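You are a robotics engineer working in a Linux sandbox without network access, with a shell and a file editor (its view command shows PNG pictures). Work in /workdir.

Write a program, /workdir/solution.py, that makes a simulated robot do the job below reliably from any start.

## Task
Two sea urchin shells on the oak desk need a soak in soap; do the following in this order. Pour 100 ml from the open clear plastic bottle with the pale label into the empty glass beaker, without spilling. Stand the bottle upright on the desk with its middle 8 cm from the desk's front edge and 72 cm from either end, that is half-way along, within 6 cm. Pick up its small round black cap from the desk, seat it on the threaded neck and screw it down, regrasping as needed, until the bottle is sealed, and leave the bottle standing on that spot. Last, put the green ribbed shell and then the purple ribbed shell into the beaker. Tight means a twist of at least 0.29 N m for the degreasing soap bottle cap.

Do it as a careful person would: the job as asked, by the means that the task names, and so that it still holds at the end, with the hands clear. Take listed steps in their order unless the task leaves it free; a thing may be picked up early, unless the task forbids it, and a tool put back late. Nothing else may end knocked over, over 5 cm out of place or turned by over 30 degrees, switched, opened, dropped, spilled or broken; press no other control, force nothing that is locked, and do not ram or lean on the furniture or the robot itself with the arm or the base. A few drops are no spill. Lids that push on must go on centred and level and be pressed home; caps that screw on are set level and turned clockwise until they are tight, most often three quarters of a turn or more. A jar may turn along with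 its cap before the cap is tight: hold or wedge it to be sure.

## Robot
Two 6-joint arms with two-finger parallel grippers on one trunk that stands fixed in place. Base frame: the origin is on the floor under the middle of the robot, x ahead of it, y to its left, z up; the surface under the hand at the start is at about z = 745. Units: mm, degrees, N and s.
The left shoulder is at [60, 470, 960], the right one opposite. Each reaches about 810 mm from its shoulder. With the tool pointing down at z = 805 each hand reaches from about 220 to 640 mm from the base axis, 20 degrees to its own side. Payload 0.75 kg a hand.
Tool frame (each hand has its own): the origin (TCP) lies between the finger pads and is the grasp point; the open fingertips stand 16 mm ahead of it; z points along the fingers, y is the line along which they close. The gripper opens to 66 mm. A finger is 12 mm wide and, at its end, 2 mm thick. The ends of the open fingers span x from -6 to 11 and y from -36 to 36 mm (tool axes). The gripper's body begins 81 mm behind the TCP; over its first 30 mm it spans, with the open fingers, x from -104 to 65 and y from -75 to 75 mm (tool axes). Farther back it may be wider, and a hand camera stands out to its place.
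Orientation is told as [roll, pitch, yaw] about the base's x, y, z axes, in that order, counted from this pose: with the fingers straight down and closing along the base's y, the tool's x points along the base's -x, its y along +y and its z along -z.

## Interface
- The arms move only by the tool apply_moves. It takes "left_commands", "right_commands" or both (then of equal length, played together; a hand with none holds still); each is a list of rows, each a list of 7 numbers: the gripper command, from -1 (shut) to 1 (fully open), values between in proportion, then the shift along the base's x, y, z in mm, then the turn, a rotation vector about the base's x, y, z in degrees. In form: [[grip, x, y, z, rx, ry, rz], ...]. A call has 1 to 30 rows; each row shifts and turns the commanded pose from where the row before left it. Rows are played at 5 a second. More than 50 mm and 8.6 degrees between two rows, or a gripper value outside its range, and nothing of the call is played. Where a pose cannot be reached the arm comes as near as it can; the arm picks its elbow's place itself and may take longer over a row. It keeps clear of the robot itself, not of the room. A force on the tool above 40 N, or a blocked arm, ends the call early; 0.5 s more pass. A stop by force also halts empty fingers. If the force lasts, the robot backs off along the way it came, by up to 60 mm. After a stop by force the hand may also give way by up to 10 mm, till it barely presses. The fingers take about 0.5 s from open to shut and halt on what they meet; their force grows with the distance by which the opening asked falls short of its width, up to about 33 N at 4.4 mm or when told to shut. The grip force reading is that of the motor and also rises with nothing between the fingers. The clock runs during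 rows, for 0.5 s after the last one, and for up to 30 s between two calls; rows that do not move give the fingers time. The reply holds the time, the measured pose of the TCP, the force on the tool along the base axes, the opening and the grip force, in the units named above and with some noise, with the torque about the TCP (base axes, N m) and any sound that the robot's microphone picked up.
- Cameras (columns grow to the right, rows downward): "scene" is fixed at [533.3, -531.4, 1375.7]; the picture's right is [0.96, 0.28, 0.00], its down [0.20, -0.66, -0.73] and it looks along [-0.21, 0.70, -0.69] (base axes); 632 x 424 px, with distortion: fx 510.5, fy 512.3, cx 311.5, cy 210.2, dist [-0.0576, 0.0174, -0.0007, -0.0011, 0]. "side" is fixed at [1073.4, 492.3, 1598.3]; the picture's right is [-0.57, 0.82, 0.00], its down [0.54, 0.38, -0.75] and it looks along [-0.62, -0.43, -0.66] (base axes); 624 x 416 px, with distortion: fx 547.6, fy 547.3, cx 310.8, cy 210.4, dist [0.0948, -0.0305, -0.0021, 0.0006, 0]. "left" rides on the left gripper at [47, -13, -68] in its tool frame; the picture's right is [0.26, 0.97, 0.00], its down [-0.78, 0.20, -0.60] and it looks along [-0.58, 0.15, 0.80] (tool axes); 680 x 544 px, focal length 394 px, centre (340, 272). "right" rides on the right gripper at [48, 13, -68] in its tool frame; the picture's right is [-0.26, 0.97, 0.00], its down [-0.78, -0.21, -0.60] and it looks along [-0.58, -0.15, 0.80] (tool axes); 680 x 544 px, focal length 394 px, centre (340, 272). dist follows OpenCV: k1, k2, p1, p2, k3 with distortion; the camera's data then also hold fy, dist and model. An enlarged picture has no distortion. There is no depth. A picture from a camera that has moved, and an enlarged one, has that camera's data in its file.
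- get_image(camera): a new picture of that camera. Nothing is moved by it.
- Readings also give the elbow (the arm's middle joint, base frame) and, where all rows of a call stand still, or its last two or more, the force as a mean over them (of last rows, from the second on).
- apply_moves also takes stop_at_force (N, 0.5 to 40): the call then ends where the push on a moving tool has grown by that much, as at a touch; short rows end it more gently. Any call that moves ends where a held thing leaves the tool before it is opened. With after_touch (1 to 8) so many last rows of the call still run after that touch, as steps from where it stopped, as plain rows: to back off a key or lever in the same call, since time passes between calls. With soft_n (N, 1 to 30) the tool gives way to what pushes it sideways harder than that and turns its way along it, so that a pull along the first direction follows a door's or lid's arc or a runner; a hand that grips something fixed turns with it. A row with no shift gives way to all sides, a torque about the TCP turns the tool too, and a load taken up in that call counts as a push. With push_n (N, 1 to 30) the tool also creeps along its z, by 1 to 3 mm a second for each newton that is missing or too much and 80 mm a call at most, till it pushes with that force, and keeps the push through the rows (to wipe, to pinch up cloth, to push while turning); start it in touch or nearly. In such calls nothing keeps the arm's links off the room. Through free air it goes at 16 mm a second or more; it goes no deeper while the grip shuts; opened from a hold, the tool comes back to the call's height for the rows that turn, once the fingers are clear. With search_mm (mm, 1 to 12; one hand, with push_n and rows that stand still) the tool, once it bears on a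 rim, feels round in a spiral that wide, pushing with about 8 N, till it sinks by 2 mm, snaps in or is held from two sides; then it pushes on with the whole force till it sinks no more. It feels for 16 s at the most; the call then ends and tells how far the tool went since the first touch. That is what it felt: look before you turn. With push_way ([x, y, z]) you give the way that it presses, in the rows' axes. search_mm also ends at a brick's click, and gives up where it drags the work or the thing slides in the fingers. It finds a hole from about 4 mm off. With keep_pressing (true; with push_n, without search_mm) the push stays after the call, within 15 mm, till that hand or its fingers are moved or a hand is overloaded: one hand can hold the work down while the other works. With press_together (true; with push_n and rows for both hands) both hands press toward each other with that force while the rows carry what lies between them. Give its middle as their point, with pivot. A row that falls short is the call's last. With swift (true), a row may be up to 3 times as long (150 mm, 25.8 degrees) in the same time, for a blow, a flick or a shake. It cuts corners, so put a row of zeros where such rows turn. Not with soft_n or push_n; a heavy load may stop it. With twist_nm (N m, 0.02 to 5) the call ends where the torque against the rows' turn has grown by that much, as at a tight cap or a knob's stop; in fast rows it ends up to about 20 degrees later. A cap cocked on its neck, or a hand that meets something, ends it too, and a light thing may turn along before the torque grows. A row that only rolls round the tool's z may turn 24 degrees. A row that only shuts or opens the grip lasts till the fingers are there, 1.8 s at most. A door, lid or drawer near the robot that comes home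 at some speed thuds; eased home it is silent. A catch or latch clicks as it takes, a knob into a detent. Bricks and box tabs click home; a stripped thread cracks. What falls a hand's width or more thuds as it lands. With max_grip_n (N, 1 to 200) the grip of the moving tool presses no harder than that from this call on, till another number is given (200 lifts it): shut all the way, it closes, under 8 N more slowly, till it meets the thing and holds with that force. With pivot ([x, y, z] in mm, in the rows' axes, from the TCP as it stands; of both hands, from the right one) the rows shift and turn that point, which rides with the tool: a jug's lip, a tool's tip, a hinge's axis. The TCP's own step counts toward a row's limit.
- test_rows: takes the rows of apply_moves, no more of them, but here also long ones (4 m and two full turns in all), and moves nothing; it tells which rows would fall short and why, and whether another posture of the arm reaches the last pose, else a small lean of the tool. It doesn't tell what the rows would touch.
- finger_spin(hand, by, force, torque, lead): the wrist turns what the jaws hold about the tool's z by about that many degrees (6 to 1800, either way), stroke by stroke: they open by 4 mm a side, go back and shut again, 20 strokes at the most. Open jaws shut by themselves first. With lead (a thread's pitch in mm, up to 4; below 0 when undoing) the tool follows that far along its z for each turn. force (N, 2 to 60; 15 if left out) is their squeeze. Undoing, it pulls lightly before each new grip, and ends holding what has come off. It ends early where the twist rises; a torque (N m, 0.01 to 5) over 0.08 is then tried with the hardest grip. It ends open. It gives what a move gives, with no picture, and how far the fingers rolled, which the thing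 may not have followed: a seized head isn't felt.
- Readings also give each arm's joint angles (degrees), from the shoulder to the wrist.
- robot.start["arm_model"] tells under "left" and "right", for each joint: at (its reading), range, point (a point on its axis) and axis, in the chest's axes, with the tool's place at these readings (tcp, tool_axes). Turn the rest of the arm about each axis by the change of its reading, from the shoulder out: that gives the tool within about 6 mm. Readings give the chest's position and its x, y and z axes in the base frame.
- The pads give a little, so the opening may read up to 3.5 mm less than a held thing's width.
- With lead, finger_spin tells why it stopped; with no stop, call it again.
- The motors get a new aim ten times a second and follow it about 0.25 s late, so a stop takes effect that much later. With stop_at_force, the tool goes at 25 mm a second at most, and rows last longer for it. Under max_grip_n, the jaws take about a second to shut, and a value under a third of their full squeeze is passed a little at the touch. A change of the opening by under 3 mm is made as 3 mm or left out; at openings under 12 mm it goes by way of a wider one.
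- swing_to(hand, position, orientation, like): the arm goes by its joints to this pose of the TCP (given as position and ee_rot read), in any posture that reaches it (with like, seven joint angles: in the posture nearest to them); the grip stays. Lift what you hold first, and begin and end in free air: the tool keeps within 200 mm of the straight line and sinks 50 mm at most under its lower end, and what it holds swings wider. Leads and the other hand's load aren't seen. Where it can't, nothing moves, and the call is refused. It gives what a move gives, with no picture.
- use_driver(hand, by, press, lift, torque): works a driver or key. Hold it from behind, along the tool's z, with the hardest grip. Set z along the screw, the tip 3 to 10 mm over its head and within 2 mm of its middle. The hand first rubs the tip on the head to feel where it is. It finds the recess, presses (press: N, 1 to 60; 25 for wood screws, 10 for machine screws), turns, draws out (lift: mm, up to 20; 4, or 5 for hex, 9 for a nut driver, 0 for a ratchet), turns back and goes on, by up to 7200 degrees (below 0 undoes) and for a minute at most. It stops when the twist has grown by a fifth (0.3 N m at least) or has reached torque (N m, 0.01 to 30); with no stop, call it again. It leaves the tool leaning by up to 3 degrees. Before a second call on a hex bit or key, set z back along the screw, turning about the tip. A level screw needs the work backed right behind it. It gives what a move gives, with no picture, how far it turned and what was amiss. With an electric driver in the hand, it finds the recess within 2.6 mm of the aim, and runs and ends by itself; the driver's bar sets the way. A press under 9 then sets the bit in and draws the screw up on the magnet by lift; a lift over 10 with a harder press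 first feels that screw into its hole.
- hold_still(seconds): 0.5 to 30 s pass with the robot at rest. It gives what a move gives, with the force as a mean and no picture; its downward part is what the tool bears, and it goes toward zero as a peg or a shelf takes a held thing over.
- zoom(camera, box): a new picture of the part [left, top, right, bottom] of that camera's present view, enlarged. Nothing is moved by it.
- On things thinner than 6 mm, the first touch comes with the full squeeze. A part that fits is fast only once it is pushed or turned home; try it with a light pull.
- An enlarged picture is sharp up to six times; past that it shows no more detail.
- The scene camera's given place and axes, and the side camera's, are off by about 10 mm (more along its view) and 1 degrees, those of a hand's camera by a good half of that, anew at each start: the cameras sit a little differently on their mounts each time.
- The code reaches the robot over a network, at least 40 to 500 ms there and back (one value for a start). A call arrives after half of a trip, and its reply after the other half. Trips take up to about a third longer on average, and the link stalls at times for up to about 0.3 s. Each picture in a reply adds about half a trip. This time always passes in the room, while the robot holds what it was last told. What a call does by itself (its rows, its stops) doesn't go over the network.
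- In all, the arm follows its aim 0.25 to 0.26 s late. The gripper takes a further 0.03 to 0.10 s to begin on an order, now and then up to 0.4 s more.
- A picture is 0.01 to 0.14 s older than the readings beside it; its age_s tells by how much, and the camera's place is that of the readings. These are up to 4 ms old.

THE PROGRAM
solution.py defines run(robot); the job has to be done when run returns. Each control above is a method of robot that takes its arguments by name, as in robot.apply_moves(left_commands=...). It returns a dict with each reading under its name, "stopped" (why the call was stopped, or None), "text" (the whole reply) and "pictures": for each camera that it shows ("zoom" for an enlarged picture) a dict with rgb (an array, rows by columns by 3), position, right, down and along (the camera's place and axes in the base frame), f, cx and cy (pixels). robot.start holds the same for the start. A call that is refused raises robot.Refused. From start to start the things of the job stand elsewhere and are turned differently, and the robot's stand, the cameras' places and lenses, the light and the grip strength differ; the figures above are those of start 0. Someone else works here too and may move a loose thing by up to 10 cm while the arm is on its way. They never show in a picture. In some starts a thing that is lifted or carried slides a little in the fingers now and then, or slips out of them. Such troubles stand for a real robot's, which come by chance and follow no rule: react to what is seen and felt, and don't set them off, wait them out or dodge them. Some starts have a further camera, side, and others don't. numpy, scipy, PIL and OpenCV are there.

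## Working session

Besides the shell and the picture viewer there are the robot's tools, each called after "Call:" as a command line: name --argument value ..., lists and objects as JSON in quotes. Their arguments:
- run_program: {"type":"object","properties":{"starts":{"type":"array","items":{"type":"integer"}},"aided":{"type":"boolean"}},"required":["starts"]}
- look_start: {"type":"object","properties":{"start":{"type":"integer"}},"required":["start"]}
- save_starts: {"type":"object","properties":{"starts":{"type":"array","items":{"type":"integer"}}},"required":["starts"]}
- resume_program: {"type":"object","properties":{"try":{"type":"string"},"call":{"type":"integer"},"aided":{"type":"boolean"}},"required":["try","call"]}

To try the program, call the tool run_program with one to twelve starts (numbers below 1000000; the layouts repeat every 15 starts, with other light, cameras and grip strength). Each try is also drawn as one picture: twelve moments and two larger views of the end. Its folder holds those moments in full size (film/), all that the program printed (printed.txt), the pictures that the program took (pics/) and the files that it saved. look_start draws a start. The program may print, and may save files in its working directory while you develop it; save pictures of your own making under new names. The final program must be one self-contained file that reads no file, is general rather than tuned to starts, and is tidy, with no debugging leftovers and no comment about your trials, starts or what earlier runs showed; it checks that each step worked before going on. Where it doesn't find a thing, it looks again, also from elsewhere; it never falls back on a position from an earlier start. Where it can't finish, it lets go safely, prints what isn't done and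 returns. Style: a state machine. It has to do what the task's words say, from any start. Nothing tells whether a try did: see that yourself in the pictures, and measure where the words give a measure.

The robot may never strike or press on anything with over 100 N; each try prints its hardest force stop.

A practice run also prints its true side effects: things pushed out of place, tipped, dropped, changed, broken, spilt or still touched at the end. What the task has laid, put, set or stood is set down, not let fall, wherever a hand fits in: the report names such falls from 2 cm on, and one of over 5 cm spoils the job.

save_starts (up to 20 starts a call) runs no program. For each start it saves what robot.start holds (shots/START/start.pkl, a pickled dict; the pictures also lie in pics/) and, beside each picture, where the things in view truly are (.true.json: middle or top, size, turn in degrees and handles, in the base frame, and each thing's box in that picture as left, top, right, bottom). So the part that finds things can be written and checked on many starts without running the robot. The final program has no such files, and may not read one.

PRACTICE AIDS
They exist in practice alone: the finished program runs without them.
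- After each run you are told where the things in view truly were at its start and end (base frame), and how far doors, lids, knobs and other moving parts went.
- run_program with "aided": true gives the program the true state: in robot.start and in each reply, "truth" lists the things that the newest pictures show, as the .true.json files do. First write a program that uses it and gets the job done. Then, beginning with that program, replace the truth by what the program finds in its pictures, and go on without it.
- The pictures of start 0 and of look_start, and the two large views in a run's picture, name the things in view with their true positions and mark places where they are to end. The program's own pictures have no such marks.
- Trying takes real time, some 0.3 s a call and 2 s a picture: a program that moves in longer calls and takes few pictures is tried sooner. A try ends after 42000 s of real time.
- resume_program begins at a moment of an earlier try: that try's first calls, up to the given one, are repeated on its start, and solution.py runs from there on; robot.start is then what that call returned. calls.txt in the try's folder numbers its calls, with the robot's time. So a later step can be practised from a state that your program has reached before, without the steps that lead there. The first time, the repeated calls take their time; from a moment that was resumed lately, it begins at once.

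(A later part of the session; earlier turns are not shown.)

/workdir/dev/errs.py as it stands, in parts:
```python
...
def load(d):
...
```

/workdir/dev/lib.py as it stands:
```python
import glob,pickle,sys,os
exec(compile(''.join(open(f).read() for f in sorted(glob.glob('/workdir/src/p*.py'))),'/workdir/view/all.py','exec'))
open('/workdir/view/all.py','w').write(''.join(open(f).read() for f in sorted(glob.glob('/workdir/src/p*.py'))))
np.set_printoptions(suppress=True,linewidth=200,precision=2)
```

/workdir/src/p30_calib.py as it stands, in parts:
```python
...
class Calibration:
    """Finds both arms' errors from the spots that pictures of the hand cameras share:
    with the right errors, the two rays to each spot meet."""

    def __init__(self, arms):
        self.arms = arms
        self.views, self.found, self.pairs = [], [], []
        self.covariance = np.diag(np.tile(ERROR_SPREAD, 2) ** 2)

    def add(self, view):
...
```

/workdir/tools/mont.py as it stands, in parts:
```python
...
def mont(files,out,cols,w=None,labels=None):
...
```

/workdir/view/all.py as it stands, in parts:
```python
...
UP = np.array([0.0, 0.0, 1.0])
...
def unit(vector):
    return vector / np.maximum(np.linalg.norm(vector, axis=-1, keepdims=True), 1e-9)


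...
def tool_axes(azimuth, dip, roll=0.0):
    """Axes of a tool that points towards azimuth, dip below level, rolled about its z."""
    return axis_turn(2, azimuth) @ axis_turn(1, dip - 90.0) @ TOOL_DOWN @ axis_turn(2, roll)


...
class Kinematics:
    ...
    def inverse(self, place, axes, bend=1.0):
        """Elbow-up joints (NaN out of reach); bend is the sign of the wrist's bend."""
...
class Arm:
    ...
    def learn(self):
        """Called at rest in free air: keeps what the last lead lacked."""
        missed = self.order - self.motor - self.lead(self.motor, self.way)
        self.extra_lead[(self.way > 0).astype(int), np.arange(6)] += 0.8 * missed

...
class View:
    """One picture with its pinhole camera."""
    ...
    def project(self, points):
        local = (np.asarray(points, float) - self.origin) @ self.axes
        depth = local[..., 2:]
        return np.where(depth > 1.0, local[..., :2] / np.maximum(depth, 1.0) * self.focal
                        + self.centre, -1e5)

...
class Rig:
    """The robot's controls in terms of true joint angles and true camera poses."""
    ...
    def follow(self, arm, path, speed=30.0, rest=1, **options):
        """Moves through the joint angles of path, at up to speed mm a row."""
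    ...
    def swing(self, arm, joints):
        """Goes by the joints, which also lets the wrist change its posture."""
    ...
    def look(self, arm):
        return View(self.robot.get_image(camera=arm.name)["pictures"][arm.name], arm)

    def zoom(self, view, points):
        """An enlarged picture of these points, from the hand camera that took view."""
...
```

```bash
cd /workdir/dev; cat > t_grip.py <<'E'
from lib import *
sys.path.insert(0,'/workdir/tools');from mont import mont
cal,V=pickle.load(open('/workdir/runs/004_start1/log.pkl','rb'))
def ortho(v,pose,ax,lo,hi,s,off=0):
    p,R=pose
    a=np.arange(lo[0],hi[0],1/s);b=np.arange(lo[1],hi[1],1/s);A,B=np.meshgrid(a,b)
    P=p+A[...,None]*R[:,ax]+B[...,None]*R[:,2]+off*R[:,1-ax];u=v.project(P).astype(np.float32)
    im=cv2.remap(v.rgb,u[...,0],u[...,1],cv2.INTER_CUBIC)[...,::-1];im=(255*(im/255.)**0.55).astype(np.uint8).copy()
    for x in range(int(np.ceil(lo[0]/10))*10,hi[0],10):
        for y in range(int(np.ceil(lo[1]/10))*10,hi[1],10):
            cv2.circle(im,(int((x-lo[0])*s),int((y-lo[1])*s)),2 if x%50==0 and y%50==0 else 1,(0,0,255) if x%50==0 or y%50==0 else (0,255,0),-1)
            if x%50==0 and y%50==0: cv2.putText(im,f'{x},{y}',(int((x-lo[0])*s)+2,int((y-lo[1])*s)-2),0,0.4,(0,255,255),1)
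    print(R.T@(v.origin-p))
    return im
ims=[ortho(V[0][2],V[0][0],1,(-100,-200),(100,25),3.2),ortho(V[2][2],V[2][0],0,(-125,-200),(75,25),3.2),ortho(V[4][2],V[4][0],1,(-100,-200),(100,25),3.2),
ortho(V[0][3],V[0][0],1,(-80,-90),(80,25),4),ortho(V[2][3],V[2][0],0,(-80,-90),(80,25),4,-33),ortho(V[4][3],V[4][0],1,(-80,-90),(80,25),4)]
mont(ims,'/workdir/view/a.png',3)
E
python3 t_grip.py
```

```text
[-315.77  -16.54  -26.97]
[  14.31 -315.87  -25.39]
[316.04  16.07 -24.76]
[-315.77  -16.54  -26.97]
[  14.31 -315.87  -25.39]
[316.04  16.07 -24.76]
```

View /workdir/view/a.png

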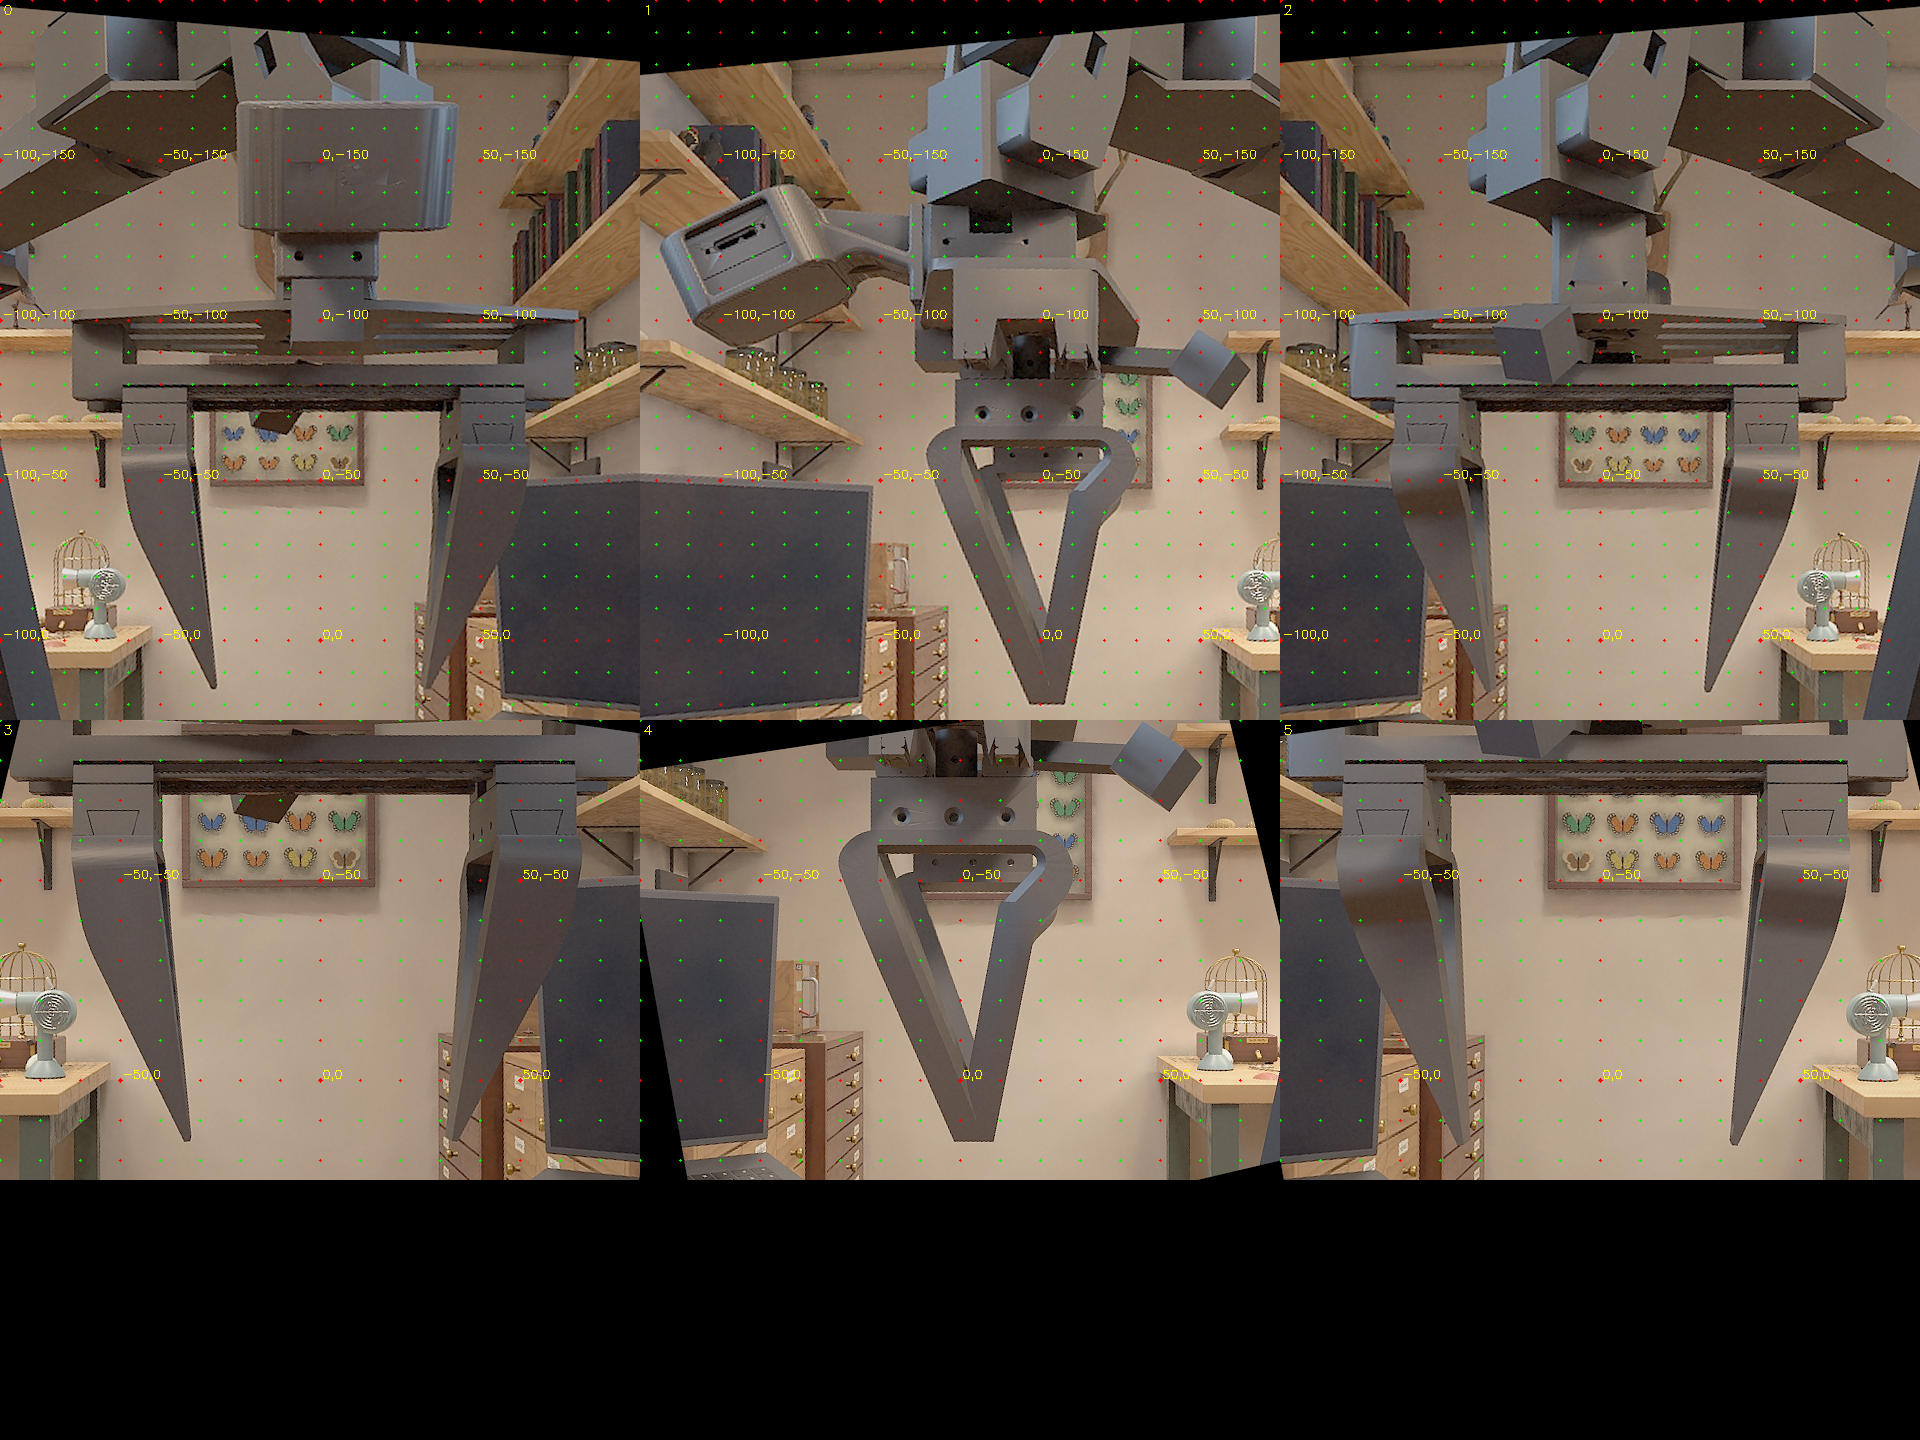

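```bash
cd /workdir/dev; cat > t_plate.py <<'E'
from lib import *
sys.path.insert(0,'/workdir/tools');from mont import mont
def ortho(v,z,s=0.75):
    a=np.arange(-350,350,1/s);b=np.arange(-700,700,1/s);A,B=np.meshgrid(a,b)
    u=v.project(np.stack([A,B,0*A+z],-1)).astype(np.float32)
    im=cv2.remap(v.rgb,u[...,0],u[...,1],cv2.INTER_CUBIC)[...,::-1];im=(255*(im/255.)**0.6).astype(np.uint8).copy()
    for x in range(-300,350,50):
        for y in range(-700,700,50):
            p=(int((x+350)*s),int((y+700)*s));cv2.circle(im,p,2,(0,0,255) if x%200==0 and y%200==0 else (0,255,0),-1)
            if x%200==0 and y%200==0: cv2.putText(im,f'{x},{y}',p,0,0.4,(0,255,255),1)
    return im
ims=[ortho(View(pickle.load(open(f'../shots/{s}/start.pkl','rb'))['pictures'][c]),833) for s,c in ((15,'scene'),(10,'scene'),(14,'scene'))]
mont(ims,'/workdir/view/a.png',3)
E
python3 t_plate.py
```

```text
(no output)
```

View /workdir/view/a.png

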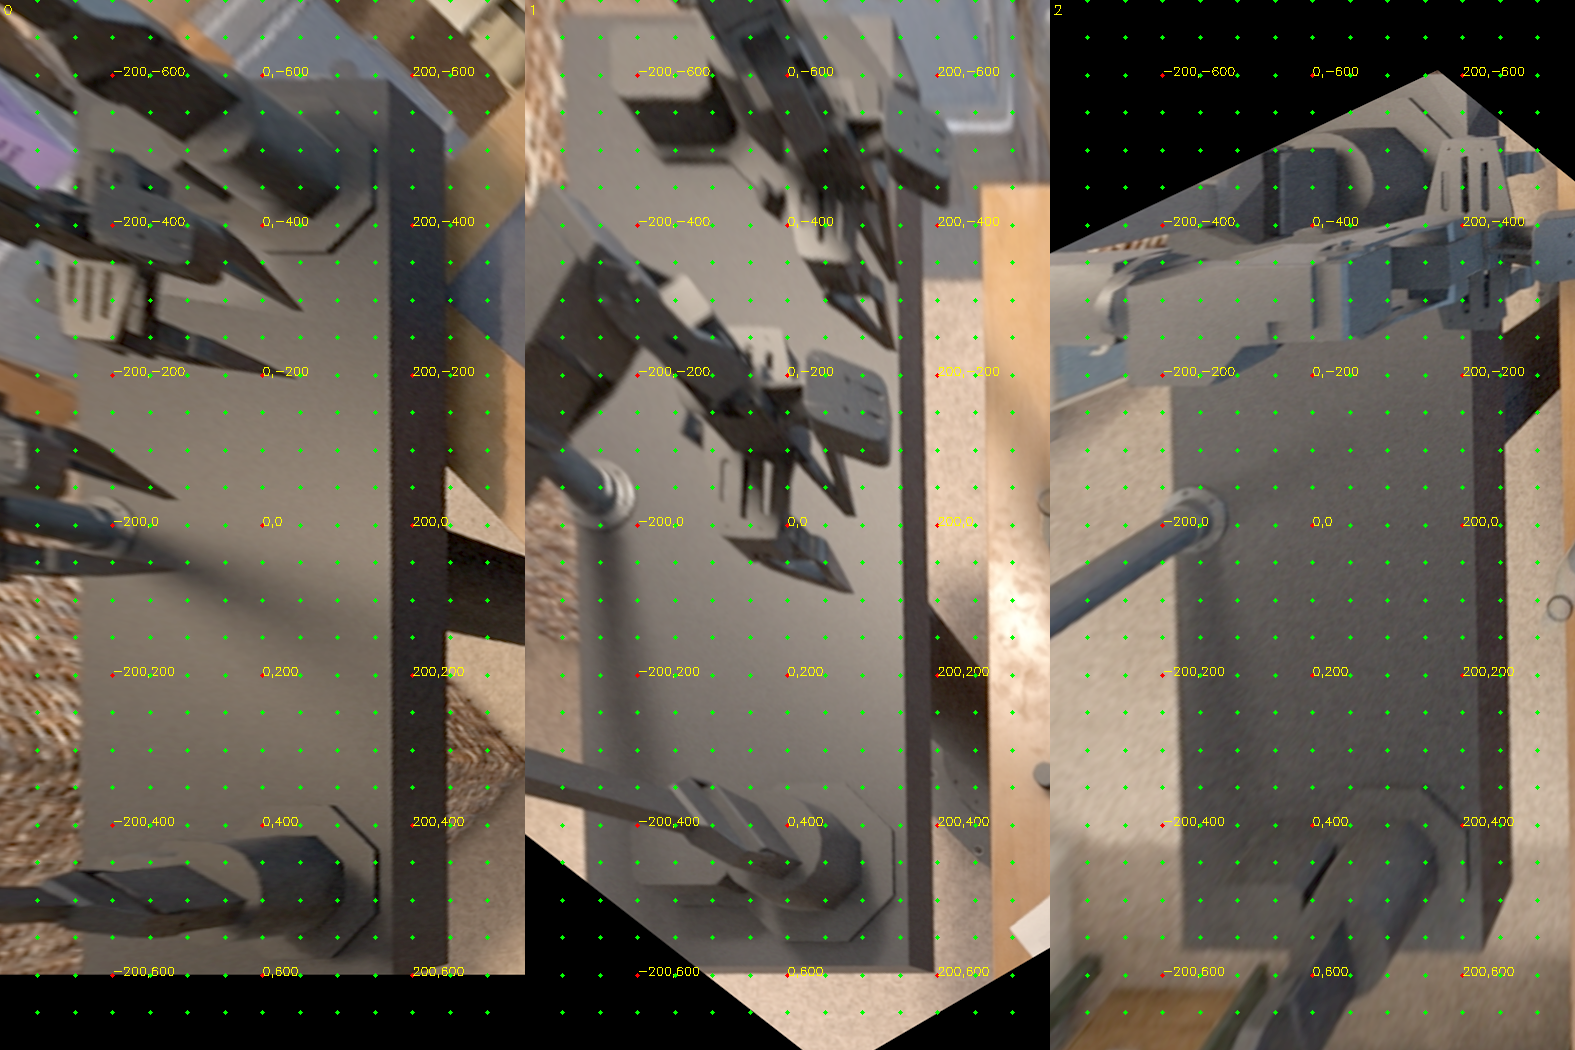

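```bash
cd /workdir; cat > solution.py <<'E'
import sys; sys.path.insert(0,'/workdir/dev')
from lib import *
def run(robot):
    out=open('out.txt','w'); P=lambda *a:print(*a,file=out,flush=True)
    rig=Rig(robot);L,R=rig.arms
    cal=pickle.load(open('/workdir/runs/004_start1/log.pkl','rb'))[0]
    for a,b in zip(rig.arms,cal.arms): a.zero,a.mount=b.zero,b.mount
    def J(a,x,y,z,az,dip,roll=0,bend=1): return a.kin.inverse(np.array([x,y,z],float),tool_axes(az,dip,roll),bend)
    def park(a): rig.swing(a,J(a,330,a.side*480,1100,0,90))
    park(R);park(L);V=[]
    def shot(a,q,c,r,h):
        rig.follow(a,[q],rest=3);v=rig.look(a);z=rig.zoom(v,[[c[0]+x,c[1]+y,zz] for x in(-r,r) for y in(-r,r) for zz in h]);V.append((c,v,z))
    rig.follow(R,[J(R,350,-100,980,80,40)])
    q=J(R,360,-70,850,78,40)
    shot(R,q,(397,89),32,(740,910));shot(R,q,(397,89),20,(860,910))
    rig.follow(R,[J(R,350,-100,980,80,40)])
    shot(R,J(R,400,-110,850,30,70),(506,-53),25,(745,770));shot(R,J(R,450,-20,900,50,60),(555,114),25,(745,770))
    rig.follow(R,[J(R,350,-100,1000,80,60)]);park(R)
    rig.follow(L,[J(L,380,440,980,-35,45)])
    shot(L,J(L,380,440,850,-35,40),(510,349),38,(740,845))
    shot(L,J(L,350,430,830,-75,55),(380,320),20,(740,765))
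    shot(L,J(L,380,320,820,-20,90),(380,320),20,(740,765))
    shot(L,J(L,380,320,980,-20,90),(510,349),38,(740,845))
    shot(L,J(L,380,130,980,-50,90),(397,89),32,(840,910))
    pickle.dump(V,open('log.pkl','wb'))
E
cat > dev/t_obj.py <<'E'
from lib import *
sys.path.insert(0,'/workdir/tools');from mont import mont
V=pickle.load(open(sorted(glob.glob('/workdir/runs/005*/log.pkl'))[-1],'rb'))
def ortho(v,c,r,lo,hi,s):
    d=unit(np.r_[np.array(c)-v.origin[:2],0]);e=np.cross(d,UP)
    a=np.arange(-r,r,1/s);b=np.arange(hi,lo,-1/s);A,B=np.meshgrid(a,b)
    u=v.project(np.r_[c,745]+A[...,None]*e+B[...,None]*UP).astype(np.float32)
    im=cv2.remap(v.rgb,u[...,0],u[...,1],cv2.INTER_CUBIC)[...,::-1];im=(255*(im/255.)**0.8).astype(np.uint8).copy()
    for x in range(-r//10*10,r,10):
        for y in range(lo//10*10,hi,10):
            p=(int((x+r)*s),int((hi-y)*s));cv2.circle(im,p,1,(0,0,255) if x==0 or y%50==0 else (0,255,0),-1)
            if x==0 and y%50==0: cv2.putText(im,f'{y}',p,0,0.4,(0,255,255),1)
    print(v.origin-np.r_[c,745]);return im
ims=[ortho(V[0][2],V[0][0],45,-20,170,3.6),ortho(V[1][2],V[1][0],35,105,170,9),ortho(V[4][2],V[4][0],55,-30,115,4.7)]
mont(ims,'/workdir/view/a.png',3)
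mont([V[k][j].rgb[...,::-1] for k,j in ((0,1),(2,2),(3,2),(5,2),(6,1),(7,2),(8,1),(8,2))],'/workdir/view/b.png',4,450)
E
```

```text
(no output)
```

Call:
run_program --starts '[1]'

```text
start 1: the program ran to its end; ended at 55 s after 34 calls; force stops 0; side effects: none; picture: runs/005_start1/film.png
truly, at the start (base frame, mm): degreasing soap bottle middle [397.0, 89.0, 824.0], turned 49.0 degrees; lab beaker middle [510.0, 349.0, 792.0], turned -56.0 degrees; desk top top [640.0, 210.0, 745.0], turned -90.0 degrees; sea urchin shell middle [506.0, -53.0, 757.0], turned -96.0 degrees; sea urchin shell middle [555.0, 114.0, 757.0], turned 70.0 degrees; degreasing soap bottle cap middle [380.0, 320.0, 753.0], turned -90.0 degrees; folded invoice middle [435.0, 505.0, 745.0], its own corners [[321.0, 534.0, 745.0], [490.0, 401.0, 745.0], [549.0, 476.0, 745.0], [380.0, 609.0, 745.0]], 100% lying open; leaflet middle [510.0, 585.0, 745.0], its own corners [[406.0, 617.0, 745.0], [559.0, 488.0, 745.0], [614.0, 553.0, 745.0], [461.0, 682.0, 745.0]], 100% lying open; earbud case lid middle [389.0, 700.0, 765.0], turned to -0.0 degrees (shut 0.0, open 110.0)
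truly, at the end (base frame, mm): degreasing soap bottle middle [397.0, 89.0, 824.0], turned 49.0 degrees; lab beaker middle [510.0, 349.0, 792.0], turned -56.0 degrees; desk top top [640.0, 210.0, 745.0], turned -90.0 degrees; sea urchin shell middle [506.0, -53.0, 757.0], turned -96.0 degrees; sea urchin shell middle [555.0, 114.0, 757.0], turned 70.0 degrees; degreasing soap bottle cap middle [380.0, 320.0, 753.0], turned -90.0 degrees; keyboard middle [675.0, 155.0, 753.0], turned -89.0 degrees; folded invoice middle [435.0, 505.0, 745.0], its own corners [[321.0, 534.0, 745.0], [490.0, 401.0, 745.0], [549.0, 476.0, 745.0], [380.0, 609.0, 745.0]], 100% lying open
truly, parts that move: earbud case lid turns from 0 (shut) to 110 (open) degrees: -0 at the start, -0 to -0 on the way, -0 at the end
```

```bash
cd /workdir/dev; python3 t_obj.py
```

```text
[ -69.03 -240.33  113.14]
[ -69.09 -240.34  112.15]
[-197.97  124.83  110.79]
```

View /workdir/view/a.png

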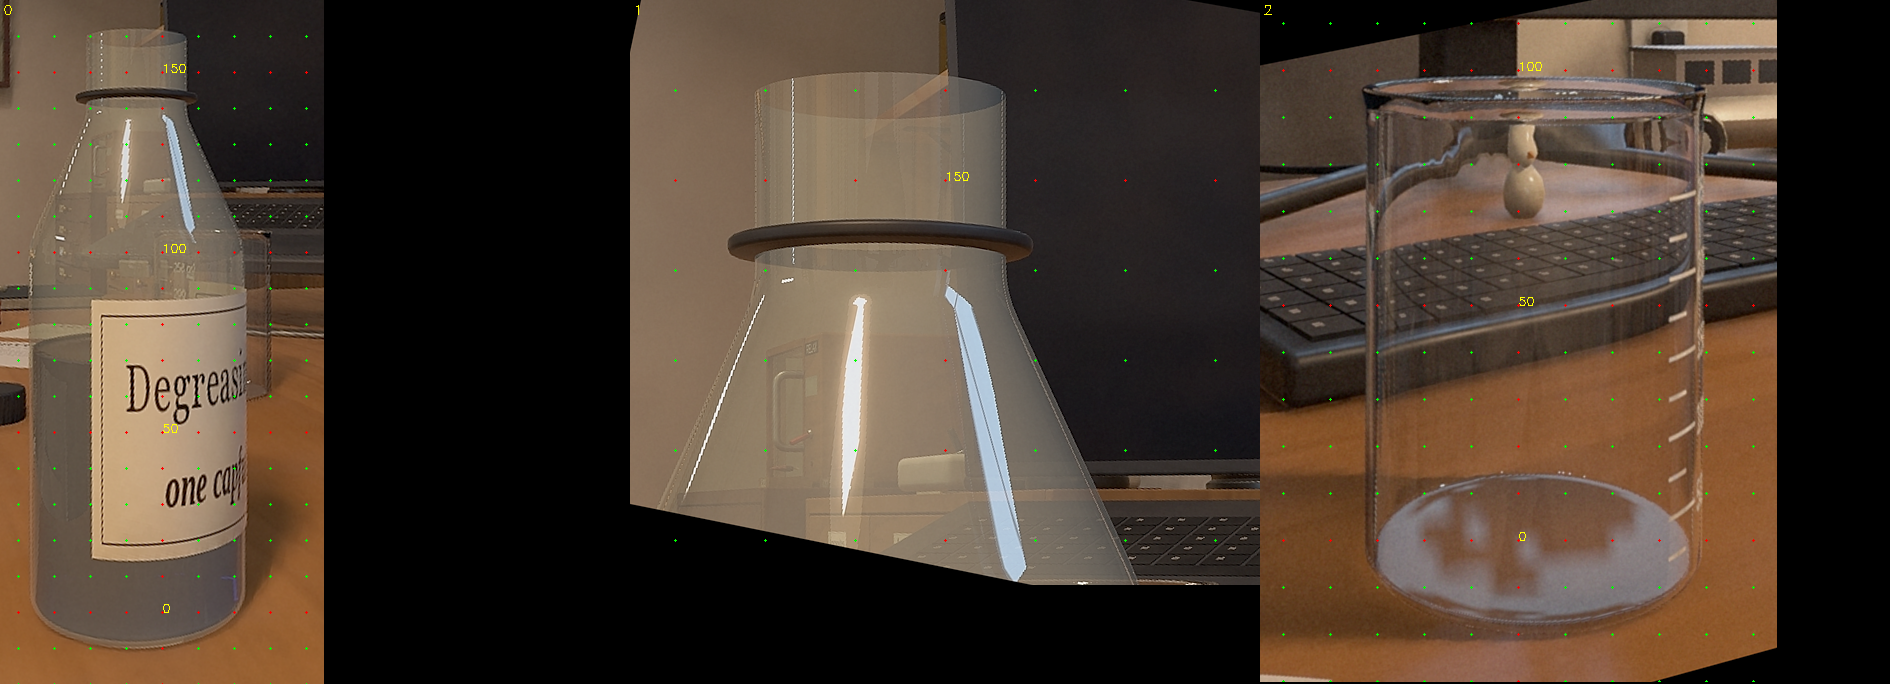

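View /workdir/view/b.png

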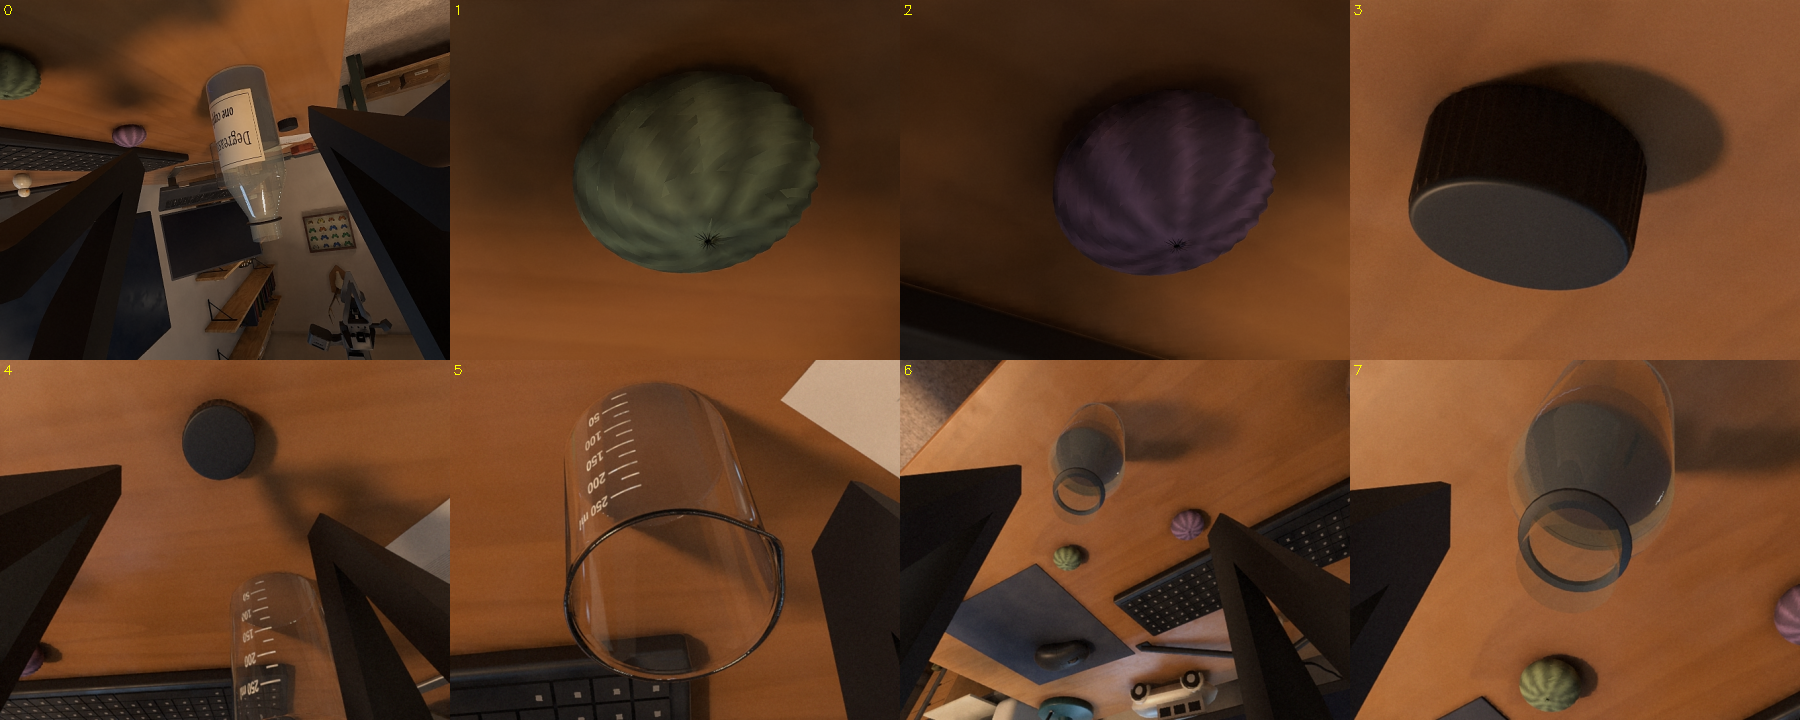

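```bash
cd /workdir; cat > solution.py <<'E'
import sys; sys.path.insert(0,'/workdir/dev')
from lib import *
POSES=[(330,300,1090,-30,105),(330,120,1080,20,100),(450,180,1000,100,95),(350,420,1100,45,80),(300,200,1000,0,60),(330,30,980,-30,80),(380,260,990,-85,55),(400,100,1040,-90,95),(470,170,1000,-170,90),(420,250,980,-20,100)]
def run(robot):
    rig=Rig(robot);L,R=rig.arms;V=[]
    def J(a,x,y,z,az,dip,roll=0,bend=1): return a.kin.inverse(np.array([x,y,z],float),tool_axes(az,dip,roll),bend)
    def park(a): rig.swing(a,J(a,330,a.side*480,1100,0,90))
    park(R);park(L)
    for a in rig.arms:
        for x,y,z,az,dip in POSES:
            q=J(a,x,a.side*y,z,a.side*az,dip)
            rig.follow(a,[q],speed=35,rest=4); a.learn()
            V.append(rig.look(a))
        park(a)
    pickle.dump((rig.arms,V),open('log.pkl','wb'))
E
```

```text
(no output)
```

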